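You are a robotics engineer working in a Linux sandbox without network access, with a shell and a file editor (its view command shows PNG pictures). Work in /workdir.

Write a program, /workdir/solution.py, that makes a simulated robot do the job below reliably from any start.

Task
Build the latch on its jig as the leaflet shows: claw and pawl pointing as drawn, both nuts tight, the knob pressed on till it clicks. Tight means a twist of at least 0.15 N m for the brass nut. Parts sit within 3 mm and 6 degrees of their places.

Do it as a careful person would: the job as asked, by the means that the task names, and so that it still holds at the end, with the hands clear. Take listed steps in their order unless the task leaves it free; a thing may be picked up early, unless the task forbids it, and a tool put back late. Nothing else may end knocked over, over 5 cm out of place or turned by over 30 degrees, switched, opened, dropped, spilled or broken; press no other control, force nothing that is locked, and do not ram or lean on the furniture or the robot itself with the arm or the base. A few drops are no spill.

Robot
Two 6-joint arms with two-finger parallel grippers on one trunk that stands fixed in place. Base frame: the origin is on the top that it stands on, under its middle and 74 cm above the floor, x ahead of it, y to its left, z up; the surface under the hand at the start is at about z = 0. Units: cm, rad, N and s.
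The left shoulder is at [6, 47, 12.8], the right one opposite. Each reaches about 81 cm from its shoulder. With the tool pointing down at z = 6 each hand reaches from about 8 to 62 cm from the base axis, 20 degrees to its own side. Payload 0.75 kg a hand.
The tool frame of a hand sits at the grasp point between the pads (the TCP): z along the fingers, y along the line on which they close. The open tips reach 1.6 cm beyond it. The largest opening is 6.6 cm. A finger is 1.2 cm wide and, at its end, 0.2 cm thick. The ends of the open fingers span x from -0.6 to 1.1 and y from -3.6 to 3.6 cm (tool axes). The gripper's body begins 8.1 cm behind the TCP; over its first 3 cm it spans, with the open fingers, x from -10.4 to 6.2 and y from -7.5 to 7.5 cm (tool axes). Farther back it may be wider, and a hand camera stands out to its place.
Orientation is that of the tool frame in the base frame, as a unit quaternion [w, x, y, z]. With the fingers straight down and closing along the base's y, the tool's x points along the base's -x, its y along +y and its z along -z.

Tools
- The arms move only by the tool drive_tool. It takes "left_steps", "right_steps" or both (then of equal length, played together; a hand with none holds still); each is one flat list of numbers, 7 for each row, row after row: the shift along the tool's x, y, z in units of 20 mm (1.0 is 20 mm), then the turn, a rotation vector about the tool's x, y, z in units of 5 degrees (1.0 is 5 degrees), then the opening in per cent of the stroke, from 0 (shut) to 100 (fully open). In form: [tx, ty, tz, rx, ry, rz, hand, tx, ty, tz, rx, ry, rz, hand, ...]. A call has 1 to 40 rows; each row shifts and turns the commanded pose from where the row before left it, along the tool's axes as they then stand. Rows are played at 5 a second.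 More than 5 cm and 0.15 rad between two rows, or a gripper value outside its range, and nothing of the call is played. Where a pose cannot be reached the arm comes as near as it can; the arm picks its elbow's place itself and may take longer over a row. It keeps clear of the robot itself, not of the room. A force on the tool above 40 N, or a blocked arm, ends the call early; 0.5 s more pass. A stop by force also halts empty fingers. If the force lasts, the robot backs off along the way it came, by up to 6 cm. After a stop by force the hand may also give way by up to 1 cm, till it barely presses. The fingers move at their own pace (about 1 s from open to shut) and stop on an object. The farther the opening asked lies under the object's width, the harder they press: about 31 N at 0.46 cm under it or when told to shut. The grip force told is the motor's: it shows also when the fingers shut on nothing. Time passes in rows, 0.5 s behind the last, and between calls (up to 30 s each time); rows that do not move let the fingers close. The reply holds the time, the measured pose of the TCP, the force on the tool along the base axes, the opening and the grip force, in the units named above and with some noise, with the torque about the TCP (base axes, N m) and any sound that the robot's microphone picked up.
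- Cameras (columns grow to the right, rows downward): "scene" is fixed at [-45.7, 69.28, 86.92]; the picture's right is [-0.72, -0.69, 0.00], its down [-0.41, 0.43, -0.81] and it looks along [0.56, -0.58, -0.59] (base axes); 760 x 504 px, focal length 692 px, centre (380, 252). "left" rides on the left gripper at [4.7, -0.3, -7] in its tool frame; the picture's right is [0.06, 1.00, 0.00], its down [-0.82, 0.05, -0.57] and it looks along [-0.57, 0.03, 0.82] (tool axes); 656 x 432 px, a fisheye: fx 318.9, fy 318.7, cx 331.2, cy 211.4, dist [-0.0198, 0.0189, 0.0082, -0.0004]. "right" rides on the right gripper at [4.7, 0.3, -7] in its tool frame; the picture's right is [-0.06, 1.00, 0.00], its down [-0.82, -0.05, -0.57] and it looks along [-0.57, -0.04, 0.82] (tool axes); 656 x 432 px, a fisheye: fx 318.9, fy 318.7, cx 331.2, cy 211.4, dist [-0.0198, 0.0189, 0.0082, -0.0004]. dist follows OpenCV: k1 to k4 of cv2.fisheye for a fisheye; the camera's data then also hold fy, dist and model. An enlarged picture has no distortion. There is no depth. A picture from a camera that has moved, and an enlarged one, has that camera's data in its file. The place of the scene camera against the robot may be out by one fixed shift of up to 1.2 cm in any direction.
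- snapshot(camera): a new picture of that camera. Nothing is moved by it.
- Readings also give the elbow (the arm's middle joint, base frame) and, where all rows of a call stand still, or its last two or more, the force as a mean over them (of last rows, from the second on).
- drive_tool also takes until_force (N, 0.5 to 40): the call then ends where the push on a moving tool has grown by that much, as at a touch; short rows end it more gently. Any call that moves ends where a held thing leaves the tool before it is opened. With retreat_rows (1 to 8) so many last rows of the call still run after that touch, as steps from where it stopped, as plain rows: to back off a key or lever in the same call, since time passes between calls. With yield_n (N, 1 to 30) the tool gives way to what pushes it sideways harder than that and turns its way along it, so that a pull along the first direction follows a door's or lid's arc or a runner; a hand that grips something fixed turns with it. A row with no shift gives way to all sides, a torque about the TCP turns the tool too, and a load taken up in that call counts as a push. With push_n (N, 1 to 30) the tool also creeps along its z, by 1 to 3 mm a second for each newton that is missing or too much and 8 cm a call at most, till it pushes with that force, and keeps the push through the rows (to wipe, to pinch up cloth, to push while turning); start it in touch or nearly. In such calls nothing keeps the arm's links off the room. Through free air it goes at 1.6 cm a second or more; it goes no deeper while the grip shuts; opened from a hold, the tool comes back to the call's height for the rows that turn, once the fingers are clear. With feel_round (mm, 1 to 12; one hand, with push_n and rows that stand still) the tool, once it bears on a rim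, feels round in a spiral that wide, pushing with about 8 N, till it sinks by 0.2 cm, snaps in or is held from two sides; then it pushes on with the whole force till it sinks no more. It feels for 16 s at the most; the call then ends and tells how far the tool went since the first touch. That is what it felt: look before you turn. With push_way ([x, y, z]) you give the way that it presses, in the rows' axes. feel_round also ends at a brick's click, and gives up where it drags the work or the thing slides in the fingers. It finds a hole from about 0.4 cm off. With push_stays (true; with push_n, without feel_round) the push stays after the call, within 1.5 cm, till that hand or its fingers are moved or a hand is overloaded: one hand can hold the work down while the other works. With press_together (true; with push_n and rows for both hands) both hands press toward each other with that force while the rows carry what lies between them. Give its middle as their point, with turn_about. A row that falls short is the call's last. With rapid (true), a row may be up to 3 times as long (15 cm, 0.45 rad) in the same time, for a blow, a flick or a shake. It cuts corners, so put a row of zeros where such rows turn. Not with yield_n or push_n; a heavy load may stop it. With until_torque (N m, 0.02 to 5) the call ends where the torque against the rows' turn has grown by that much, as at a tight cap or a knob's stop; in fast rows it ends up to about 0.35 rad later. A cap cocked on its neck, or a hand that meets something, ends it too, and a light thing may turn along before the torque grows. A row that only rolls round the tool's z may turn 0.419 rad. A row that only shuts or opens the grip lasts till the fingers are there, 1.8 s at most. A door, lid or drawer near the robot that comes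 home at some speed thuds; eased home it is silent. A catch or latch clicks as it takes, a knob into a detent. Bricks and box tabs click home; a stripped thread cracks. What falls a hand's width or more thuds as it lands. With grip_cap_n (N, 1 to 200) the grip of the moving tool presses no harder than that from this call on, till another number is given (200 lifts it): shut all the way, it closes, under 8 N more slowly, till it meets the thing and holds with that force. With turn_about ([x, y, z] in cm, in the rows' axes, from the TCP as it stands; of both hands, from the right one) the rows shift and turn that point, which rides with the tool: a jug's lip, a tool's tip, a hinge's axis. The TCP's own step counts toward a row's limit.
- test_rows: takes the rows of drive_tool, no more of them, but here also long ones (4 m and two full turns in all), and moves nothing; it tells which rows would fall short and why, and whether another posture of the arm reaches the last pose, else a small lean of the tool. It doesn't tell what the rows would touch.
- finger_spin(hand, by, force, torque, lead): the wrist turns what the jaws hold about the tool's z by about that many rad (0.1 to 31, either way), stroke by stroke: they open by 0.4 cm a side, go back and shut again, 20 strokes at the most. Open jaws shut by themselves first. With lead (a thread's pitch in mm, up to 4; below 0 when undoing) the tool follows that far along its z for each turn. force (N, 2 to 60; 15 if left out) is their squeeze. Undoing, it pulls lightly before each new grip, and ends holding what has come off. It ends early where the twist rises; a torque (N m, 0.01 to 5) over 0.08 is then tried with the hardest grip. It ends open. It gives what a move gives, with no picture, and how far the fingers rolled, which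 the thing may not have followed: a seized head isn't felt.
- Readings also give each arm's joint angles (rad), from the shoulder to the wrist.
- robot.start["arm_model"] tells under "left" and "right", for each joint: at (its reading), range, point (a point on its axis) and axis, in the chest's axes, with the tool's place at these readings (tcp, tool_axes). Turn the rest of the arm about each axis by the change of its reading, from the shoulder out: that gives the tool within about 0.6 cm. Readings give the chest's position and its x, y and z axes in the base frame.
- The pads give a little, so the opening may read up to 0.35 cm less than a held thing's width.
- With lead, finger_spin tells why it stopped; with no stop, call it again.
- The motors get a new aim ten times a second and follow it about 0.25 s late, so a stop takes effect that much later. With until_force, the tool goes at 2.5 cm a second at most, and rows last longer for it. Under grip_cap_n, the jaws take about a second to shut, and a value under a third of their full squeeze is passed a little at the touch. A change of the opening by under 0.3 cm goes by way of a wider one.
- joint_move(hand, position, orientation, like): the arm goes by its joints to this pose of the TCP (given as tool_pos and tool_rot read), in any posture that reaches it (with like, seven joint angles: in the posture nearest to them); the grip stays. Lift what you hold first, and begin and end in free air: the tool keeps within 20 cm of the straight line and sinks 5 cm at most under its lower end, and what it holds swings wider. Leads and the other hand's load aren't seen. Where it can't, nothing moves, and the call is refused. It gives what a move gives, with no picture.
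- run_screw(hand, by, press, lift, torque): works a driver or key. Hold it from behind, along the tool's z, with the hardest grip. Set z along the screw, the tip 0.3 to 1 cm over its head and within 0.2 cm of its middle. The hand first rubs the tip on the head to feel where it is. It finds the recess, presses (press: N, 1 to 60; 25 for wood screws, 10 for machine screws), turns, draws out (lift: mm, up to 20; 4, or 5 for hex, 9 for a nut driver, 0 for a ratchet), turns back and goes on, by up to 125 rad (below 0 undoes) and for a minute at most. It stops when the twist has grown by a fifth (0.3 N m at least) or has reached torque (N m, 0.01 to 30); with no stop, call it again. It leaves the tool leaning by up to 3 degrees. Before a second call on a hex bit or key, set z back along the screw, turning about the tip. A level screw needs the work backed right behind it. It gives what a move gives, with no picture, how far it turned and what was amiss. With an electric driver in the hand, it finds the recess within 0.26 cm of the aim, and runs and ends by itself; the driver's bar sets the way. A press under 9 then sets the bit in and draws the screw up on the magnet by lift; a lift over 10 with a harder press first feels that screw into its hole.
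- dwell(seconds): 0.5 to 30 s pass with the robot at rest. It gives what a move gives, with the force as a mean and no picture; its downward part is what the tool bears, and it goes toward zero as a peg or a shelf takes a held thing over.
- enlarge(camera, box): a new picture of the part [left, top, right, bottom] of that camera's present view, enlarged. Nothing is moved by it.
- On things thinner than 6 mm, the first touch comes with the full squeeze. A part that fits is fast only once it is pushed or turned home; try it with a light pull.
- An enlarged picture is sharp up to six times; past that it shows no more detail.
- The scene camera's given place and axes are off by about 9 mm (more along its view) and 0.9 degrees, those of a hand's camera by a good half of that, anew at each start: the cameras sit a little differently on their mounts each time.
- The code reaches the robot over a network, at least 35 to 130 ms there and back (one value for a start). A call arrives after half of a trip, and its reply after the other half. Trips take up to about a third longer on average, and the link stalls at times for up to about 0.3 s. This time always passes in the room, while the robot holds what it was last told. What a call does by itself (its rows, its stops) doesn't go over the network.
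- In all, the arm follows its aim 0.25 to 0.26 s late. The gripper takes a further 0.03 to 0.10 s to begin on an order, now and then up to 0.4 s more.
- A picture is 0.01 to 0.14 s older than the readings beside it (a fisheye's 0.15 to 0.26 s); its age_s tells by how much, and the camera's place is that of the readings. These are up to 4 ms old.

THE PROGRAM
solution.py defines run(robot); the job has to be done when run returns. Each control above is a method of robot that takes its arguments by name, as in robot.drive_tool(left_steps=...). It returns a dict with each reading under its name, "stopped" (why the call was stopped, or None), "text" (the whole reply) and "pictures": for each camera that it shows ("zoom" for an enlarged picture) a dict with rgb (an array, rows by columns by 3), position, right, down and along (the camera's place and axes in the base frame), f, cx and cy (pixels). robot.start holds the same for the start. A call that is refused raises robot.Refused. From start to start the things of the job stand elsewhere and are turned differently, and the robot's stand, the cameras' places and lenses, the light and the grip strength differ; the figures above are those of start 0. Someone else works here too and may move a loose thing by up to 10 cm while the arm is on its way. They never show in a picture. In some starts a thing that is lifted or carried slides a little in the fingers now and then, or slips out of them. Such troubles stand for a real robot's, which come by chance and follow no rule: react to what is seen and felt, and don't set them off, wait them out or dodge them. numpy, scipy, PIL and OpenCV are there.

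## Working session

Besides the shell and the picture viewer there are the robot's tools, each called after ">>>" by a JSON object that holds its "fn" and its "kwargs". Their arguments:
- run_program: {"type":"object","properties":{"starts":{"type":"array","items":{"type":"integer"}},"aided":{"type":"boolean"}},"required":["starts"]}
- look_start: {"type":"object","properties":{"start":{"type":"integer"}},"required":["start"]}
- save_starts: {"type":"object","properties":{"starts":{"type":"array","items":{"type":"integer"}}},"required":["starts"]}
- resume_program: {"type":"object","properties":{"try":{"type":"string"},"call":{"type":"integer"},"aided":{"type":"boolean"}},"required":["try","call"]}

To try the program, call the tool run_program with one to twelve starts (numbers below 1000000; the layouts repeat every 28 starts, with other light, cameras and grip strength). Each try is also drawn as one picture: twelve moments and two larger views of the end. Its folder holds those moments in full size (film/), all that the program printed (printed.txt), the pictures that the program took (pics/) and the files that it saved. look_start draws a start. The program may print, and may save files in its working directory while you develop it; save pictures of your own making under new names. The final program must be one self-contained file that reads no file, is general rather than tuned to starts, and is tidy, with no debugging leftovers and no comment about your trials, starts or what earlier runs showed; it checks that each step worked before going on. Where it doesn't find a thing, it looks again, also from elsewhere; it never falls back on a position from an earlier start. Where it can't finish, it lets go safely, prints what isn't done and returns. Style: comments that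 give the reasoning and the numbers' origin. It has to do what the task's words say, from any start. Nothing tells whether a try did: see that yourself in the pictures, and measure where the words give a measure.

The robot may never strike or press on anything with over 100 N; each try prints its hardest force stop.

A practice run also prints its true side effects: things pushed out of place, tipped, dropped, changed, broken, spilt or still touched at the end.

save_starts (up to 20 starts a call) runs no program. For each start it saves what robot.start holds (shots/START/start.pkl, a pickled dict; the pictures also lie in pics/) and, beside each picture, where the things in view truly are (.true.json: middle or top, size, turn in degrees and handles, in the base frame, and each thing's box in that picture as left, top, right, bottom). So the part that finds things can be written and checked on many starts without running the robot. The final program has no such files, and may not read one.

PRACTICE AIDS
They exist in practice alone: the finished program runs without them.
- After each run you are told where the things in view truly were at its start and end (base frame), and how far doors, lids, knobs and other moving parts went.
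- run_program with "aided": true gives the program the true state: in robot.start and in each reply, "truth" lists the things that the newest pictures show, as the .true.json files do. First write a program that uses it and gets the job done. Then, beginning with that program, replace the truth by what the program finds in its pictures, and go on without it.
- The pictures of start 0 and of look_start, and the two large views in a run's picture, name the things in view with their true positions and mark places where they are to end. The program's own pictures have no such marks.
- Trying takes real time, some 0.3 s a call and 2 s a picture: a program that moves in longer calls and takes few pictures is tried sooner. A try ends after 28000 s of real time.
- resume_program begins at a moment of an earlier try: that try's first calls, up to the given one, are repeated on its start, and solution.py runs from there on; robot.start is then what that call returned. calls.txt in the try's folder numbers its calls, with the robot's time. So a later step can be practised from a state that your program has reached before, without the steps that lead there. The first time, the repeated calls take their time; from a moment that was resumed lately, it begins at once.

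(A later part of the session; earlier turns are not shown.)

```bash
cd /workdir; cat src/c_view.py src/d0_chain.py dev/exp2.py
```

```text
# ----------------------------------------------------------------------------------------------
# Pictures, and fitting the shapes' edges to them.
# ----------------------------------------------------------------------------------------------
class Node:
    """A pose that a fit may change: a part, with its shape, or a camera."""

    def __init__(self, T, shape=None):
        self.T = T.copy()
        self.shape = shape


class View(Node):
    """A picture with its lens; T is the camera's pose (x right, y down, z along the view)."""

    def __init__(self, picture, T=None):
        axes = np.array([picture['right'], picture['down'], picture['along']], float).T
        self.told = pose(np.array(picture['position']) * 10, Rotation.from_matrix(axes).as_matrix())
        super().__init__(self.told if T is None else T)
        self.rgb = np.asarray(picture['rgb'])[..., :3]
        self.size = np.array(self.rgb.shape[1::-1])
        self.f = float(picture['f'])
        self.centre = np.array([picture['cx'], picture['cy']]) - 0.5
        self.dist = picture.get('dist')
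        self.blurred = {}
        self.masks = []  # nodes that hide things from this camera but are not fitted

    def pixels(self, points):
        """Where points of the camera's frame appear."""
        if self.dist is None:
            return self.f * points[..., :2] / np.maximum(points[..., 2:], 1e-3) + self.centre
        off = np.linalg.norm(points[..., :2], axis=-1, keepdims=True) + 1e-9
        angle = np.arctan2(off, points[..., 2:])
        bent = angle * np.polyval(np.r_[self.dist[::-1], 1], np.minimum(angle, 1.3) ** 2)
        return self.f * bent * points[..., :2] / off + self.centre

    def project(self, points):
        return self.pixels(apply(inv(self.T), points))

    def inside(self, pixels, margin=3):
        return ((pixels > margin) & (pixels < self.size - 1 - margin)).all(-1)

    def sample(self, pixels, blur=0.7):
        if blur not in self.blurred:
            self.blurred[blur] = cv2.GaussianBlur(self.rgb.astype(np.float32), (0, 0), blur)
        grid = pixels.reshape(len(pixels), -1, 2).astype(np.float32)
        colours = cv2.remap(self.blurred[blur], grid, None, cv2.INTER_LINEAR, borderMode=cv2.BORDER_REPLICATE)
        return colours.reshape(pixels.shape[:-1] + (3,))


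class Trace:
    """Points along the edges of a node's shape that a view should show."""

    def __init__(self, view, node, others=(), spacing=5.0, most=700):
        self.view, self.node = view, node
        shape = node.shape.at(inv(view.T) @ node.T)
        facing = (shape.sides * shape.edges[:, :1]).sum(2) < 0
        outline = facing[:, 0] != facing[:, 1]
        weight = np.where(outline, shape.weight[:, 0], shape.weight[:, 1] * facing[:, 0])
        ends = view.pixels(shape.edges)
        length = np.linalg.norm(ends[:, 1] - ends[:, 0], axis=1)
        length = np.minimum(length, 3000) * (weight > 0) * (shape.edges[:, :, 2].min(1) > 10)
        total = np.cumsum(length)
        marks = np.arange(spacing / 2, total[-1], max(spacing, total[-1] / (6 * most)))
        index = np.searchsorted(total, marks)
        part = 1 - (total[index] - marks) / length[index]
        points = shape.edges[index, 0] + part[:, None] * (shape.edges[index, 1] - shape.edges[index, 0])
        keep = np.flatnonzero(view.inside(view.pixels(points)))
        keep = keep[~hidden(points[keep], shape)]
        self.possible = weight[index[keep]].sum()
        for other in list(others) + view.masks:
            if other is not node and len(keep):
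                keep = keep[~hidden(points[keep], other.shape.at(inv(view.T) @ other.T))]
        self.shown = weight[index[keep]].sum() / max(self.possible, 1e-9)
        keep = keep[::len(keep) // most + 1]
        self.index, self.part = index[keep], part[keep]
        self.weight, self.outline = weight[self.index], outline[self.index]
        a, b = node.shape.edges[self.index].transpose(1, 0, 2)
        self.points, self.along = a + self.part[:, None] * (b - a), unit(b - a)

    def place(self):
        """The points' pixels and the edges' normals there, at the present poses."""
        T = inv(self.view.T) @ self.node.T
        at = self.view.pixels(apply(T, self.points))
        along = unit(self.view.pixels(apply(T, self.points + 0.1 * self.along)) - at)
        return at, along[:, ::-1] * [-1, 1]

    def search(self, reach):
        """Find, for each point, the likeliest step in colour across the edge within reach (pixels)."""
        at, self.normal = self.place()
        step = max(0.5, reach / 12)
        offsets = np.arange(-14, 15) * step
        along = self.normal[:, ::-1] * [-1, 1]
        grid = (at[:, None, None] + offsets[None, :, None, None] * self.normal[:, None, None]
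                + np.array([-2.0, 0, 2.0])[None, None, :, None] * along[:, None, None])
        colour = self.view.sample(grid, 0.7 if step < 1 else 1.2).mean(2)
        slope = (colour[:, 2:] - colour[:, :-2]) / 2
        # A shadow's soft rim is a wide slope and an edge a narrow one: take the wide part away.
        wide = cv2.blur(slope, (9, 1), borderType=cv2.BORDER_REPLICATE)
        sharp = np.maximum(((slope - wide) * unit(slope)).sum(2), 0) * (1 if step >= 1 else 1 / step)
        strength = sharp / (sharp + 2 + 0.03 * colour[:, 1:-1].mean(2))
        peak = (sharp[:, 1:-1] >= sharp[:, :-2]) & (sharp[:, 1:-1] > sharp[:, 2:])
        merit = peak * strength[:, 1:-1] * np.exp(-(offsets[2:-2] / reach) ** 2)
        best = merit.argmax(1) + 1
        rows = np.arange(len(best))
        before, here, after = (sharp[rows, best + k] for k in (-1, 0, 1))
        fine = np.clip(0.5 * (before - after) / np.minimum(before - 2 * here + after, -1e-6), -0.5, 0.5)
        self.found = at + (offsets[best + 1] + fine * step)[:, None] * self.normal
        self.strength = strength[rows, best] * (merit.max(1) > 0)

    def misses(self):
        at = self.view.pixels(apply(inv(self.view.T) @ self.node.T, self.points))
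        return ((at - self.found) * self.normal).sum(1)

    def slopes(self):
        """How the misses change with a small twist of the node, in its own frame."""
        T = inv(self.view.T) @ self.node.T
        p = apply(T, self.points)
        at = self.view.pixels(p)
        g = np.stack([((self.view.pixels(p + 0.01 * axis) - at) * self.normal).sum(1) / 0.01
                      for axis in T[:3, :3].T], axis=1)
        return np.c_[g, np.cross(self.points, g)]

    def support(self, within=1.2):
        """The share of the points that have a clear edge right under them."""
        if not len(self.points):
            return 0.0
        good = np.clip(self.strength * 2.5, 0, 1) * (np.abs(self.misses()) < within)
        return float((good * self.weight).sum() / self.weight.sum())


class Belief:
    """What is known before a fit: node stands at T in base's frame (or the world's), give or take."""

    def __init__(self, node, mm, degrees, T=None, base=None, frame=None):
        self.node, self.base = node, base
        self.T = self.relative() if T is None else T
        spread = np.r_[np.broadcast_to(mm, 3), np.radians(np.broadcast_to(degrees, 3))]
        self.root = np.diag(1 / spread) @ (np.eye(6) if frame is None else adjoint(inv(frame)))

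    def relative(self):
        return self.node.T if self.base is None else inv(self.base.T) @ self.node.T

    def misses(self):
        return self.root @ twist(inv(self.T) @ self.relative())


def solve(traces, beliefs, scale):
    """One robust Gauss-Newton step on the nodes that beliefs are about; returns their covariances."""
    free = list(dict.fromkeys(b.node for b in beliefs))
    slot = {node: slice(6 * i, 6 * i + 6) for i, node in enumerate(free)}
    H, g = np.zeros((6 * len(free),) * 2), np.zeros(6 * len(free))

    def add(misses, slopes, weight, node, base):
        J = np.zeros((len(misses), len(g)))
        if node in slot:
            J[:, slot[node]] = slopes
        if base in slot:
            J[:, slot[base]] = -slopes @ adjoint(inv(node.T) @ base.T)
        H[:] += J.T @ (J * weight[:, None])
        g[:] += J.T @ (misses * weight)

    for trace in traces:
        misses = trace.misses()
        # Neighbouring points share their errors, so each counts as if it were good to 3 * scale.
        weight = trace.weight * trace.strength / (1 + (misses / scale) ** 2) ** 2 / (3 * scale) ** 2
        add(misses, trace.slopes(), weight, trace.node, trace.view)
    for belief in beliefs:
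        add(belief.misses(), belief.root, np.ones(6), belief.node, belief.base)
    covariance = np.linalg.inv(H)
    change = -covariance @ g
    for node in free:
        node.T = node.T @ untwist(change[slot[node]])
    return {node: covariance[s, s] for node, s in slot.items()}


def fit(pairs, beliefs, others=(), reach=12.0):
    """Pull the (view, node) pairs' edges onto the pictures, searching less far in each round."""
    traces, spread = [], {}
    reaches = [r for r in (24, 17, 12, 9, 6, 4, 3, 2.5, 2.5) if r <= reach]
    for i, r in enumerate(reaches):
        if i % 3 == 0:
            traces = [Trace(view, node, others) for view, node in pairs]
        seen = [trace for trace in traces if len(trace.points)]
        for trace in seen:
            trace.search(r)
        for _ in range(3):
            spread = solve(seen, beliefs, max(0.4 * r, 1.0))
    for node, covariance in spread.items():
        node.covariance = covariance
    return traces


def slide(view, nodes, reach, others=()):
    """The shift in the picture (pixels) that lays the nodes' edges best onto it, and its merit."""
    traces = [t for t in (Trace(view, node, others, most=300) for node in nodes) if len(t.points)]
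    if not traces:
        return np.zeros(2), 0.0
    at, normal = (np.concatenate(column) for column in zip(*(t.place() for t in traces)))
    weight = np.concatenate([t.weight for t in traces])
    cell = int(np.clip(round(reach / 16), 2, 6))
    if ('edges', cell) not in view.blurred:
        view.blurred['edges', cell] = edge_maps(view.rgb, cell)
    n = int(reach / cell) + 1
    maps = np.pad(view.blurred['edges', cell], ((0, 0), (n, n + 1), (n, n + 1)))
    bins = np.round(np.arctan2(normal[:, 1], normal[:, 0]) * 8 / np.pi).astype(int) % 8
    x, y = ((at + 0.5) // cell).astype(int).T
    windows = np.lib.stride_tricks.sliding_window_view(maps, (2 * n + 1, 2 * n + 1), axis=(1, 2))
    merit = np.tensordot(weight.astype(np.float32), windows[bins, y, x], 1) / weight.sum()
    away = np.arange(-n, n + 1) / n
    merit *= 1 - 0.1 * (away[:, None] ** 2 + away[None] ** 2)
    row, column = np.unravel_index(merit.argmax(), merit.shape)
    return np.array([column - n, row - n], float) * cell, float(merit.max())


def edge_maps(rgb, cell):
    """For each of 8 directions, how clear an edge each cell of the picture holds (0 to 1)."""
    image = cv2.GaussianBlur(rgb.astype(np.float32), (0, 0), 0.9)
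    fine = image - cv2.GaussianBlur(image, (0, 0), 3.0)
    gx, gy = cv2.Sobel(fine, -1, 1, 0) / 8, cv2.Sobel(fine, -1, 0, 1) / 8
    xx, yy, xy = (cv2.blur((a * b).sum(2), (3, 3)) for a, b in ((gx, gx), (gy, gy), (gx, gy)))
    power = np.sqrt(np.hypot(xx - yy, 2 * xy))
    strength = power ** 2 / (power ** 2 + (1 + 0.015 * image.mean(2)) ** 2)
    angle = np.arctan2(2 * xy, xx - yy)
    maps = []
    for k in range(8):
        m = (strength * np.clip(2 * np.cos(angle - k * np.pi / 4) - 1, 0, 1)).astype(np.float32)
        m = cv2.dilate(m, np.ones((cell, cell), np.uint8))[cell // 2::cell, cell // 2::cell]
        maps.append(cv2.GaussianBlur(m, (0, 0), 0.7))
    maps = np.array(maps)
    return maps - 0.5 * maps.mean(0)


def move_by_pixels(view, node, pixels, about):
    """The pose of node after a move across the view that shifts the world point `about` by so many pixels."""
    p = apply(inv(view.T), about)
    J = np.stack([(view.pixels(p + axis) - view.pixels(p)) for axis in np.eye(3)], axis=1)
    return shift(*view.T[:3, :3] @ np.linalg.pinv(J) @ pixels) @ node.T


# ----------------------------------------------------------------------------------------------
# The arms.
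# ----------------------------------------------------------------------------------------------
JOINTS = [0, 1, 3, 4, 5, 6]  # the third of the seven listed joints does not exist on these arms
DOWN = pose(R=np.diag([-1.0, 1.0, -1.0]))  # fingers straight down, closing along the base's y


class Chain:
    """The joints of one arm, from robot.start['arm_model']."""

    def __init__(self, start, side):
        model = start['arm_model'][side]
        chest = np.array(start['chest position']) * 10
        self.at, self.range = np.array(model['at'])[JOINTS], np.array(model['range'])[JOINTS]
        self.points = np.array(model['point'])[JOINTS] * 10 + chest
        self.axes = unit(np.array(model['axis'])[JOINTS])
        self.tool = pose(np.array(model['tcp']) * 10 + chest,
                         Rotation.from_matrix(np.array(model['tool_axes']).T).as_matrix())
        self.shoulder = self.points[1]

    def forward(self, q):
        """The tool's pose, and the axes of the joints with a point on each."""
        T, axes, points = np.eye(4), np.empty((6, 3)), np.empty((6, 3))
        for i, R in enumerate(Rotation.from_rotvec(self.axes * (q - self.at)[:, None]).as_matrix()):
            axes[i], points[i] = T[:3, :3] @ self.axes[i], T[:3, :3] @ self.points[i] + T[:3, 3]
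            T = T @ pose(self.points[i] - R @ self.points[i], R)
        return T @ self.tool, axes, points

    def solve(self, goal, q):
        """Joint angles near q that put the tool at goal, or None."""
        for _ in range(40):
            T, axes, points = self.forward(q)
            miss = np.r_[goal[:3, 3] - T[:3, 3], 200 * twist(goal @ inv(T))[3:]]
            if np.linalg.norm(miss) < 0.02:
                return q
            J = np.vstack([np.cross(axes, T[:3, 3] - points).T, 200 * axes.T])
            step = np.linalg.solve(J.T @ J + 20 * np.eye(6), J.T @ miss)
            q = np.clip(q + step * min(1, 0.5 / np.abs(step).max()), *self.range.T)
        return None
import pickle
def rd(r,h):
    w,x,y,z=r[h+'_tool_rot']; return pose(np.array(r[h+'_tool_pos'])*10,Rotation.from_quat([x,y,z,w]).as_matrix())
def qq(r,h): return np.array(r[h+'_joint angles'])[JOINTS]
def slim(r): return {k:v for k,v in r.items() if k not in('pictures','text','truth')}
def look_pose(target,dist,yaw,pitch):
    T=turn('z',yaw)@turn('y',pitch)@DOWN; R=T[:3,:3]
    return pose(np.array(target)-dist*R@np.array([-.57,0,.82])-R@np.array([47,0,-70]),R)
def run(robot):
    K={h:Chain(robot.start,h) for h in('left','right')}; st={'r':robot.start}; log=[]; fine=[]
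    def jm(h,T):
        x,y,z,w=Rotation.from_matrix(T[:3,:3]).as_quat()
        az=np.arctan2(*(T[:2,3]-K[h].shoulder[:2])[::-1]); q0=np.array([az*(1 if h=='right' else -1),.2,1.3,0,1.6,0])
        q0[5]=np.radians(wrap(np.degrees(az)-yaw_of(T@inv(DOWN))))*(1 if h=='right' else -1)
        q=K[h].solve(T,q0)
        if q is None: print('noik',h); return False
        try: st['r']=robot.joint_move(hand=h,position=(T[:3,3]/10).tolist(),orientation=[float(v) for v in(w,x,y,z)],like=[float(v) for v in np.insert(q,2,0)])
        except robot.Refused as e: print('ref',h,e); return False
        st['r']=robot.dwell(seconds=.5); return True
    def shot(tag,h,w):
        z=robot.enlarge(camera=h,box=[331-w//2,211-w//2,331+w//2,211+w//2])['pictures']['zoom']; log.append((tag,h,z,slim(st['r']))); return z
    def drive(h,ds,g=100):
        R=rd(st['r'],h)[:3,:3]; rows=[]
        for d in ds: d=np.r_[d,np.zeros(6-len(d))]; rows+=list(R.T@d[:3]/20)+list(np.degrees(R.T@d[3:])/5)+[g]
        st['r']=robot.drive_tool(**{h+'_steps':[float(v) for v in rows]})
    park={'left':shift(280,400,250)@DOWN,'right':shift(280,-400,250)@DOWN}
    jm('right',park['right'])
    lf=[t for t in robot.start['truth'] if t['name']=='leaflet'][0]['centre']
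    c=np.array([lf[0]*10-230,lf[1]*10,15])
    jm('left',look_pose(c,330,0,15)); v=View(shot('find','left',330))
    best=(-1,)
    for yw in range(-102,-77,4):
        n=Node(shift(c[0],c[1],-5)@turn('z',yw),SHAPES['jig']); d,m=slide(v,[n],150)
        if m>best[0]: best=(m,move_by_pixels(v,n,d,n.T[:3,3]))
    n.T=best[1]; t=fit([(v,n)],[Belief(n,10,3)]); print('jig',best[0],n.T[:3,3],yaw_of(n.T),t[0].support()); J=n.T
    c=J[:3,3]+[0,0,20]
    for h,o in(('left','right'),('right','left')):
        jm(o,park[o]); s=1 if h=='right' else -1
        az=np.degrees(np.arctan2(*(c[:2]-K[h].shoulder[:2])[::-1]))
        for dy,pitch,dist in((0,0,200),(0,0,300),(0,-25,220),(0,20,260),(50,0,200),(-50,0,200),(90*s,-15,220),(-90*s,10,220),(140*s,35,220),(-140*s,35,220),(0,0,200),(20,-12,170)):
            if jm(h,look_pose(c,dist,az+dy,pitch)): shot('jig',h,int(np.clip(48000/dist,150,300)))
        jm(h,pose(c+[0,0,230]-80*unit(np.r_[c[:2]-K[h].shoulder[:2],0]))@turn('z',az)@DOWN)
        for g in(100,60,25):
            drive(h,[[0,0,0]]*3,g); shot('fing',h,300 if g>50 else 200)
        drive(h,[[0,0,0]]*3)
        # fine positioning
        site=pose(c+[0,-s*34,75]-20*unit(np.r_[c[:2]-K[h].shoulder[:2],0]))@turn('z',az)@DOWN
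        if not jm(h,site): continue
        rng=np.random.default_rng(1); T0=rd(st['r'],h)
        for mode in('p','updown','dither'):
            for k in range(3):
                goal=T0[:3,3]+rng.uniform(-4,4,3)
                for it in range(6):
                    e=goal-rd(st['r'],h)[:3,3]
                    if mode=='p': drive(h,[e*.8])
                    elif mode=='updown': drive(h,[e+[0,0,12],[0,0,0],[0,0,-4],[0,0,-4],[0,0,-4]])
                    else: drive(h,[e+[3,0,5],[-3,3,-10],[-2,-3,9],[2,-2,-7],[1,2,5],[-1,0,-2]])
                    fine.append((h,mode,k,it,rd(st['r'],h)[:3,3]-goal,qq(st['r'],h)))
        p0=rd(st['r'],h)[:3,3]
        for it in range(14):
            drive(h,[[0,0,-1.5]]); fine.append((h,'down',0,it,rd(st['r'],h)[:3,3]-p0,qq(st['r'],h)))
        for it in range(3):
            drive(h,[[0,0,7]]*3+[[0,0,0]]); fine.append((h,'up',0,it,rd(st['r'],h)[:3,3]-p0,qq(st['r'],h)))
            drive(h,[[0,0,-3]]*7); fine.append((h,'dn',0,it,rd(st['r'],h)[:3,3]-p0,qq(st['r'],h)))
        drive(h,[[0,0,30]]*3)
    pickle.dump((slim(robot.start),J,log,fine),open('cal.pkl','wb'))
```

View /workdir/start0/pics/000_scene.png

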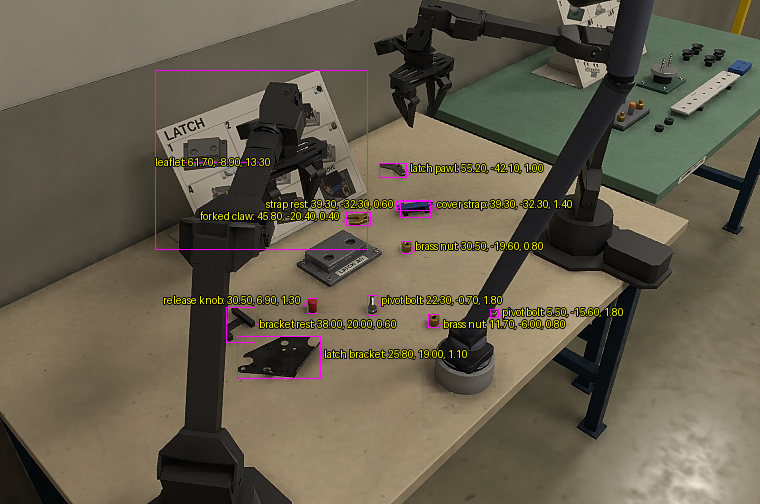

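```bash
cd /workdir; cat dev/vis.py dev/u.py dev/ba.py dev/m1.py; for s in 0 3 4 6 9 11; do echo == $s; cat runs/008_start$s/printed.txt | sort | uniq -c | head -8; done; python3 -c "
import pickle
s=pickle.load(open('shots/0/start.pkl','rb'))
import pprint; pprint.pprint(s['arm_model'],width=200)
"
```

```text
import sys,pickle,os
sys.path.insert(0,'/workdir/dev')
from u import mont
exec(open('/workdir/src/a_geom.py').read()); exec(open('/workdir/src/c_view.py').read())
np.set_printoptions(precision=2,suppress=True,linewidth=170)
def draw(view,traces,s=1,gamma=1,crop=False,pad=25):
    im=(255*(view.rgb/255.)**gamma).astype('u1')
    im=cv2.resize(im,None,fx=s,fy=s,interpolation=cv2.INTER_CUBIC); allp=[]
    for t in traces:
        if t.view is not view or not len(t.points): continue
        at,_=t.place(); allp.append(at)
        ok=(np.abs(t.misses())<1.2)&(t.strength>.25) if hasattr(t,'found') else np.ones(len(at),bool)
        for p,o,ou in zip(at,ok,t.outline):
            q=((p+.5)*s-.5); cv2.circle(im,(int(round(q[0])),int(round(q[1]))),1 if ou else 0,(0,255,0) if o else (255,0,255),-1)
    if crop and allp:
        a=np.concatenate(allp); lo=np.maximum((a.min(0)-pad)*s,0).astype(int); hi=((a.max(0)+pad)*s).astype(int)
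        im=im[lo[1]:hi[1],lo[0]:hi[0]]
    return im
def fitsq(ims,n):
    return [cv2.resize(i,None,fx=n/max(i.shape[:2]),fy=n/max(i.shape[:2]),interpolation=cv2.INTER_AREA if max(i.shape[:2])>n else cv2.INTER_CUBIC) for i in ims]
import pickle,cv2,numpy as np
def mont(ims,path,cols=4,size=None,gamma=1):
    if size: ims=[cv2.resize(i,(size,int(size*i.shape[0]/i.shape[1])),interpolation=cv2.INTER_AREA) for i in ims]
    H=max(i.shape[0] for i in ims);W=max(i.shape[1] for i in ims)
    ims=[np.pad(i,((0,H-i.shape[0]),(0,W-i.shape[1]),(0,0))) for i in ims]
    while len(ims)%cols: ims.append(ims[0]*0)
    m=np.vstack([np.hstack(ims[i:i+cols]) for i in range(0,len(ims),cols)])
    if gamma!=1: m=(255*(m/255.)**gamma).astype(np.uint8)
    cv2.imwrite(path,m[...,::-1])
from vis import *
L1=pickle.load(open('runs/005_start1/look1.pkl','rb')); st,L2=pickle.load(open('runs/007_start1/look2.pkl','rb'))
def pics(n): return [z for m,f,z in L1 if m==n]+[e[3] for e in L2 if e[0]==n]
def init(v,node,yaws=(0,),scales=(-.06,-.03,0,.03,.06),reach=110):
    T0=node.T.copy(); best=(-1,None)
    c=apply(T0,node.shape.edges.reshape(-1,3).mean(0))
    for y in yaws:
        for s in scales:
            node.T=shift(*((c-v.T[:3,3])*s))@shift(*c)@turn('z',y)@shift(*-c)@T0
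            d,m=slide(v,[node],reach)
            if m>best[0]: best=(m,move_by_pixels(v,node,d,c))
    node.T=best[1]
def ba(name,build,P,sig,T0,views,rounds=6,yaws=(-3,0,3),others=None,show=True,gamma=1,size=640,cols=3):
    keys=list(P); shp=[np.shape(P[k]) for k in keys]
    x0=np.concatenate([np.ravel(P[k]) for k in keys]).astype(float)
    s=np.concatenate([np.ravel(np.broadcast_to(sig.get(k,1.),sh)) for k,sh in zip(keys,shp)]).astype(float)
    def un(x):
        o={};i=0
        for k,sh in zip(keys,shp):
            n=int(np.prod(sh)); o[k]=x[i:i+n].reshape(sh) if sh else x[i]; i+=n
        return o
    x=x0.copy(); shape=build(**un(x))
    nodes=[Node(T0,shape) for v in views]
    for v,n in zip(views,nodes):
        init(v,n,yaws); fit([(v,n)],[Belief(n,10,3)],reach=12)
    for it in range(rounds):
        shape=build(**un(x)); dE=[]
        for i in range(len(x)):
            y=x.copy(); y[i]+=1e-3; dE.append((build(**un(y)).edges-shape.edges)/1e-3)
        dE=np.array(dE); N=len(x)+6*len(views); H=np.zeros((N,N)); g=np.zeros(N); traces=[]
        r=[9,6,6,4,4,3,3,2.5,2.5,2.5][min(it*10//rounds,9)]; sc=max(.4*r,.8)
        for j,(v,n) in enumerate(zip(views,nodes)):
            n.shape=shape; t=Trace(v,n,spacing=3,most=2000); t.search(r); traces.append(t)
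            m=t.misses(); S=t.slopes(); d=dE[:,t.index,0]*(1-t.part[:,None])+dE[:,t.index,1]*t.part[:,None]
            J=np.zeros((len(m),N)); J[:,:len(x)]=(d*S[None,:,:3]).sum(2).T; J[:,len(x)+6*j:len(x)+6*j+6]=S
            w=t.weight*t.strength/(1+(m/sc)**2)**2/(2*sc)**2
            H+=J.T@(J*w[:,None]); g+=J.T@(m*w)
            b=Belief(n,10,3,T=T0); k=slice(len(x)+6*j,len(x)+6*j+6); H[k,k]+=b.root.T@b.root; g[k]+=b.root.T@b.misses()
        H[np.arange(len(x)),np.arange(len(x))]+=1/s**2; g[:len(x)]+=(x-x0)/s**2
        C=np.linalg.inv(H); d=-C@g; x+=d[:len(x)]
        for j,n in enumerate(nodes): n.T=n.T@untwist(d[len(x)+6*j:len(x)+6*j+6])
    print('==',name,'support',np.round([t.support() for t in traces],2))
    o=un(x); e=un(np.sqrt(np.diag(C))[:len(x)])
    for k in keys: print(k,np.round(o[k],2).tolist(),'+-%.2f'%np.max(e[k]))
    E=build(**o).edges.reshape(-1,3); print('size',np.ptp(E,axis=0),'mid',(E.min(0)+E.max(0))/2)
    for n in nodes: d=twist(inv(T0)@n.T); print('   ',d[:3],np.degrees(d[3:]))
    ims=fitsq([draw(v,traces,2,gamma,True) for v in views],size)
    if show: mont(ims,'view/a.png',cols)
    return o,ims,nodes
import pickle,numpy as np,cv2,json
for k in range(0,28,6):
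    ims=[]
    for s in range(k,min(k+6,28)):
        d=pickle.load(open(f'shots/{s}/start.pkl','rb'))
        im=d['scene']['rgb'].copy() if 'scene' in d else d['pictures']['scene']['rgb'].copy()
        cv2.putText(im,str(s),(5,30),0,1,(255,255,0),2)
        ims.append(im)
    while len(ims)<6: ims.append(ims[0]*0)
    m=np.vstack([np.hstack(ims[i:i+2]) for i in (0,2,4)])
    cv2.imwrite(f'view/scenes{k}.png',m[...,::-1])
for s in range(28):
    d=pickle.load(open(f'shots/{s}/start.pkl','rb'))
    th={}
    for c in ('scene','left','right'):
        for t in json.load(open(f'shots/{s}/pics/000_{c}.true.json'))['things']:
            th[(t['name'],tuple(t['centre']))]=t
    print(s,'cam',np.round(d['pictures']['scene']['position']),'L',d['left_tool_pos'],'R',d['right_tool_pos'], d['chest position'])
    print('   ', '; '.join(f"{t['name']} {t['centre']} {t['yaw']:.0f}"+(f" T{t['tilt']}" if t['tilt'] else '') for k,t in sorted(th.items())))
print(d.keys())
== 0
      1 jig 0.6042963770342787 [386.31928221 -77.74666879  -3.59858691] -88.75559115657862 0.6713348169405905
      8 noik left
== 3
      1 jig 0.4105430265786742 [ 343.00607078 -133.60571386    4.81825398] -89.75774818119838 0.7701938298389198
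     13 noik left
== 4
      1 jig 0.5166493383325328 [390.53746065 -15.88259389  -8.67711666] -93.89891913182095 0.6913348098836546
      4 noik left
      1 noik right
== 6
      1 jig 0.0 [244. -70.  -5.] -102.0 0.0
      4 noik left
== 9
      1 jig 0.5037496678752742 [265.48091339  34.68933345 -15.60440836] -86.79642407412354 0.5919208974068125
      1 noik right
== 11
      1 jig 0.45354915875480606 [330.52565178 -85.59634495   7.70430673] -88.39704000037956 0.6427711317101837
      7 noik left
{'left': {'at': [0.95487, 0.5435, 0.0, 0.8142, 0.00017, 1.80031, 0.94981],
          'axis': [[0.0, 0.0, -1.0], [0.8163, 0.5777, 0.0], [0.0, 0.0, 0.0], [0.8163, 0.5777, 0.0], [-0.5646, 0.7978, -0.2115], [0.8163, 0.5777, -0.0002], [0.0097, -0.0133, 0.9999]],
          'point': [[6.0, 47.0, -4.8], [6.0, 47.0, 0.0], [6.0, 47.0, 0.0], [17.91, 30.18, 22.6], [29.2, 14.22, 26.83], [34.85, 6.24, 28.95], [34.74, 6.38, 18.47]],
          'range': [[-3.05433, 3.05433], [-1.81514, 1.22173], [0.0, 0.0], [0.03491, 3.10669], [-3.05433, 3.05433], [-1.8326, 2.19911], [-3.05433, 3.05433]],
          'slides': [False, False, False, False, False, False, False],
          'tcp': [34.66, 6.51, 8.97],
          'tool_axes': [[-1.0, 0.0044, 0.009], [0.0045, 0.9999, 0.0133], [-0.0089, 0.0133, -0.9999]]},
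 'right': {'at': [0.56444, -0.02897, 0.0, 1.46957, 0.00052, 1.71618, 0.5613],
           'axis': [[0.0, 0.0, 1.0], [-0.535, 0.8449, 0.0], [0.0, 0.0, 0.0], [-0.535, 0.8449, 0.0], [0.8377, 0.5304, 0.1299], [-0.535, 0.8448, 0.0006], [-0.0131, -0.0076, -0.9999]],
           'point': [[6.0, -47.0, -4.8], [6.0, -47.0, 0.0], [6.0, -47.0, 0.0], [10.29, -44.28, 30.16], [27.05, -33.67, 32.76], [35.42, -28.37, 34.06], [35.29, -28.45, 23.59]],
           'range': [[-3.05433, 3.05433], [-1.81514, 1.22173], [0.0, 0.0], [0.03491, 3.10669], [-3.05433, 3.05433], [-1.8326, 2.19911], [-3.05433, 3.05433]],
           'slides': [False, False, False, False, False, False, False],
           'tcp': [35.17, -28.52, 14.09],
           'tool_axes': [[-0.9999, -0.0024, 0.0123], [-0.0024, 1.0, -0.0076], [-0.0123, -0.0076, -0.9999]]}}
```

```bash
cd /workdir; cat > dev/an1.py <<'E'
from vis import *
import collections
R=collections.defaultdict(list)
for s in (0,3,4,6,9,11):
    st,J,log,fine=pickle.load(open(f'runs/008_start{s}/cal.pkl','rb'))
    for h,mode,k,it,e,q in fine: R[mode,it].append(e)
for mode in('p','updown','dither'):
    for it in range(6):
        a=np.array(R[mode,it]); print(mode,it,len(a),'rms',np.sqrt((a**2).mean(0)),'mean',a.mean(0),'med lat %.2f p90 %.2f'%tuple(np.percentile(np.linalg.norm(a[:,:2],axis=1),[50,90])))
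for mode in('down',):
    for it in range(14):
        a=np.array(R[mode,it]); print(mode,it,'mean',a.mean(0),'sd',a.std(0))
for it in range(3):
  for mode in('up','dn'):
        a=np.array(R[mode,it]); print(mode,it,'mean',a.mean(0),'sd',a.std(0))
st,J,log,fine=pickle.load(open(f'runs/008_start9/cal.pkl','rb'))
for f in fine:
    if f[1] in('down','up','dn'): print(f[0],f[1],f[3],f[4],np.round(f[5]*1000))
E
python3 dev/an1.py; cat shots/0/pics/000_scene.true.json | head -c 1800
```

```text
p 0 30 rms [1.32 2.53 4.21] mean [-0.07 -0.21 -1.08] med lat 2.23 p90 4.30
p 1 30 rms [0.8  1.16 3.97] mean [ 0.21 -0.39 -1.72] med lat 1.01 p90 1.91
p 2 30 rms [0.73 1.02 3.15] mean [-0.07  0.1  -1.71] med lat 0.78 p90 2.12
p 3 30 rms [0.66 1.09 2.82] mean [-0.1   0.18 -0.58] med lat 0.70 p90 2.31
p 4 30 rms [0.62 0.88 2.59] mean [-0.12  0.18  0.04] med lat 0.82 p90 1.83
p 5 30 rms [0.66 0.92 2.52] mean [-0.03  0.2   0.73] med lat 0.73 p90 1.69
updown 0 30 rms [1.35 1.2  4.85] mean [0.05 0.24 1.33] med lat 1.51 p90 2.35
updown 1 30 rms [0.59 0.73 2.42] mean [-0.08 -0.13  0.16] med lat 0.65 p90 1.47
updown 2 30 rms [0.56 0.69 2.51] mean [ 0.17 -0.03  0.44] med lat 0.71 p90 1.26
updown 3 30 rms [0.47 0.58 2.74] mean [ 0.15 -0.14  0.3 ] med lat 0.68 p90 1.16
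updown 4 30 rms [0.53 0.66 2.54] mean [-0.    0.07 -0.3 ] med lat 0.71 p90 1.27
updown 5 30 rms [0.6  0.59 1.7 ] mean [-0.09 -0.12  0.01] med lat 0.63 p90 1.25
dither 0 30 rms [1.18 0.97 4.  ] mean [-0.44  0.04 -0.57] med lat 0.85 p90 2.53
dither 1 30 rms [0.53 0.7  1.29] mean [ 0.16 -0.09  0.35] med lat 0.55 p90 1.37
dither 2 30 rms [0.56 0.67 1.69] mean [0.09 0.1  0.2 ] med lat 0.60 p90 1.42
dither 3 30 rms [0.61 0.63 1.82] mean [-0.04 -0.03 -0.5 ] med lat 0.64 p90 1.28
dither 4 30 rms [0.74 0.46 1.64] mean [ 0.19 -0.14 -0.16] med lat 0.57 p90 1.49
dither 5 30 rms [0.64 0.79 1.93] mean [-0.1   0.08  0.1 ] med lat 0.69 p90 1.32
down 0 mean [ 0.08  0.04 -0.21] sd [0.07 0.17 0.5 ]
down 1 mean [ 0.44  0.24 -0.43] sd [0.23 0.8  0.78]
down 2 mean [ 0.69  0.27 -0.81] sd [0.27 1.2  1.14]
down 3 mean [ 0.79  0.39 -1.91] sd [0.37 1.39 1.56]
down 4 mean [ 0.78  0.44 -2.79] sd [0.4  1.41 1.69]
down 5 mean [ 0.91  0.5  -3.86] sd [0.49 1.38 2.44]
down 6 mean [ 0.86  0.59 -5.25] sd [0.41 1.38 3.3 ]
down 7 mean [ 0.88  0.76 -6.59] sd [0.63 1.44 4.28]
down 8 mean [ 0.82  0.59 -7.74] sd [0.53 1.38 4.26]
down 9 mean [ 0.77  0.6  -9.21] sd [0.53 1.47 4.3 ]
down 10 mean [  0.77   0.6  -10.73] sd [0.49 1.36 4.18]
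down 11 mean [  0.78   0.63 -12.06] sd [0.47 1.3  4.  ]
down 12 mean [  0.84   0.68 -13.5 ] sd [0.47 1.45 3.85]
down 13 mean [  0.73   0.44 -15.05] sd [0.4  1.31 3.67]
up 0 mean [-1.17 -0.41 -6.27] sd [0.41 1.84 2.19]
dn 0 mean [  1.02   0.68 -14.64] sd [0.6  1.79 3.7 ]
up 1 mean [-0.87 -0.45 -5.89] sd [0.65 1.34 2.09]
dn 1 mean [  1.25   0.65 -14.28] sd [0.62 2.12 2.83]
up 2 mean [-0.74 -0.37 -5.66] sd [0.38 1.06 2.73]
dn 2 mean [  1.61   0.85 -14.87] sd [0.73 2.8  3.24]
left down 0 [ 0.  -0.1  0. ] [1089.  344. 1620.    0. 1203.  -44.]
left down 1 [ 0.5 -1.  -0.1] [1089.  344. 1620.    0. 1197.  -44.]
left down 2 [ 1.  -2.  -0.3] [1089.  344. 1620.    0. 1192.  -44.]
left down 3 [ 1.1 -2.3 -0.7] [1089.  344. 1620.    0. 1190.  -44.]
left down 4 [ 1.1 -2.3 -1.4] [1089.  346. 1621.    0. 1187.  -44.]
left down 5 [ 1.1 -2.4 -2.2] [1089.  346. 1625.    0. 1182.  -44.]
left down 6 [ 1.1 -2.5 -2.5] [1089.  346. 1625.    0. 1180.  -44.]
left down 7 [ 0.7 -2.  -5. ] [1089.  347. 1630.    0. 1175.  -44.]
left down 8 [ 0.8 -2.  -5.3] [1089.  347. 1632.    0. 1173.  -44.]
left down 9 [ 0.7 -2.  -7.1] [1089.  351. 1635.    0. 1166.  -44.]
left down 10 [ 0.9 -1.9 -9.2] [1089.  353. 1641.    0. 1159.  -44.]
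left down 11 [  0.5  -1.4 -11.5] [1089.  353. 1644.    0. 1152.  -44.]
left down 12 [  0.6  -1.6 -12.6] [1089.  356. 1646.    0. 1148.  -44.]
left down 13 [  0.7  -1.5 -14.5] [1089.  360. 1646.    0. 1147.  -44.]
left up 0 [-1.4  2.6 -7.4] [1089.  354. 1628.    0. 1199.  -44.]
left dn 0 [  1.3  -2.8 -12.8] [1089.  360. 1641.    0. 1150.  -44.]
left up 1 [-1.2  2.3 -8. ] [1089.  356. 1628.    0. 1199.  -44.]
left dn 1 [  1.7  -3.6 -12.9] [1089.  363. 1635.    0. 1152.  -44.]
left up 2 [-0.9  1.7 -8.6] [1089.  360. 1627.    0. 1197.  -44.]
left dn 2 [  1.8  -3.9 -13.2] [1089.  363. 1635.    0. 1152.  -44.]
right down 0 [0.1 0.1 0.1] [1155.  560. 1264.   -2. 1347.  -33.]
right down 1 [0.6 1.  0. ] [1155.  560. 1264.   -2. 1342.  -33.]
right down 2 [0.6 1.5 0.1] [1155.  560. 1264.   -2. 1339.  -33.]
right down 3 [ 1.   2.1 -0.2] [1155.  560. 1264.   -2. 1335.  -33.]
right down 4 [ 1.2  2.5 -0.6] [1155.  560. 1265.   -2. 1332.  -33.]
right down 5 [ 1.   1.8 -2.2] [1155.  560. 1271.   -2. 1328.  -33.]
right down 6 [ 1.1  2.1 -2.7] [1155.  560. 1272.   -2. 1325.  -33.]
right down 7 [ 1.4  2.4 -2.9] [1155.  560. 1272.   -2. 1321.  -33.]
right down 8 [ 1.3  1.9 -4.5] [1155.  560. 1278.   -2. 1316.  -33.]
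right down 9 [ 1.3  2.1 -6. ] [1155.  560. 1283.   -2. 1309.  -33.]
right down 10 [ 1.2  2.  -7. ] [1155.  562. 1286.   -2. 1306.  -33.]
right down 11 [ 1.2  1.9 -8.5] [1155.  564. 1288.   -2. 1302.  -33.]
right down 12 [ 1.2  2.1 -9.9] [1155.  565. 1290.   -2. 1299.  -33.]
right down 13 [  0.8   1.1 -12.1] [1155.  565. 1297.   -2. 1293.  -33.]
right up 0 [-0.7 -2.1 -5.2] [1155.  565. 1274.   -2. 1344.  -33.]
right dn 0 [  1.9   2.9 -10.8] [1155.  569. 1286.   -2. 1299.  -33.]
right up 1 [ 0.3 -0.6 -5.4] [1155.  569. 1267.   -2. 1342.  -33.]
right dn 1 [  1.9   3.3 -11.1] [1155.  571. 1283.   -2. 1299.  -33.]
right up 2 [-0.2 -0.9 -6.1] [1155.  571. 1265.   -2. 1346.  -33.]
right dn 2 [  2.6   4.6 -12.4] [1155.  578. 1276.   -2. 1300.  -33.]
{"time_s": 0.0, "things": [{"name": "latch bracket", "centre": [25.8, 19.0, 1.1], "size": [12.5, 11.3, 2.1], "yaw": 108.0, "tilt": 0, "foot_top_z": [0.0, 2.1], "box": [237, 336, 320, 378]}, {"name": "pivot bolt", "centre": [5.5, -15.6, 1.8], "size": [2.2, 1.9, 3.7], "yaw": -75.0, "tilt": 0, "foot_top_z": [0.0, 3.7], "box": [490, 309, 498, 317]}, {"name": "pivot bolt", "centre": [22.3, -0.7, 1.8], "size": [2.2, 1.9, 3.7], "yaw": -101.0, "tilt": 0, "foot_top_z": [0.0, 3.7], "box": [367, 295, 377, 315]}, {"name": "forked claw", "centre": [45.8, -20.4, 0.4], "size": [3.9, 5.1, 0.8], "yaw": 140.0, "tilt": 0, "foot_top_z": [0.0, 0.8], "box": [346, 212, 370, 225]}, {"name": "latch pawl", "centre": [55.2, -42.1, 1.0], "size": [7.2, 4.8, 2.0], "yaw": 31.0, "tilt": 0, "foot_top_z": [0.0, 2.0], "box": [379, 163, 406, 177]}, {"name": "cover strap", "centre": [39.3, -32.3, 1.4], "size": [8.7, 1.9, 0.4], "yaw": -122.0, "tilt": 0, "foot_top_z": [1.2, 1.6], "box": [396, 201, 433, 210]}, {"name": "brass nut", "centre": [30.5, -19.6, 0.8], "size": [2.0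, 2.0, 1.6], "yaw": -53.0, "tilt": 0, "foot_top_z": [0.0, 1.6], "box": [401, 241, 411, 253]}, {"name": "brass nut", "centre": [11.7, -6.0, 0.8], "size": [2.0, 2.0, 1.6], "yaw": 22.0, "tilt": 0, "foot_top_z": [0.0, 1.6], "box": [428, 314, 439, 327]}, {"name": "release knob", "centre": [30.5, 6.9, 1.3], "size": [1.8, 1.8, 2.6], "yaw": 43.0, "tilt": 0, "foot_top_z": [0.0, 2.6], "box": [307, 298, 317, 313]}, {"name": "bracket rest", "centre": [38.0, 20.0, 0.6], "size": [6.0, 6.0, 1.2], "yaw": -90.0, "tilt": 0, "foot_top_z": [0.0, 1.2], "box": [226, 307, 255, 342]}, {"name": "strap rest", "centre": [39.3, -32.3, 0.6], "size": [6.0, 4.0, 1.2], "yaw": -122.0, "tilt": 0, "foot_top_z": [0.0, 1.2], "box": [400, 200, 430, 217]}, {"name": "leaflet", "c
```

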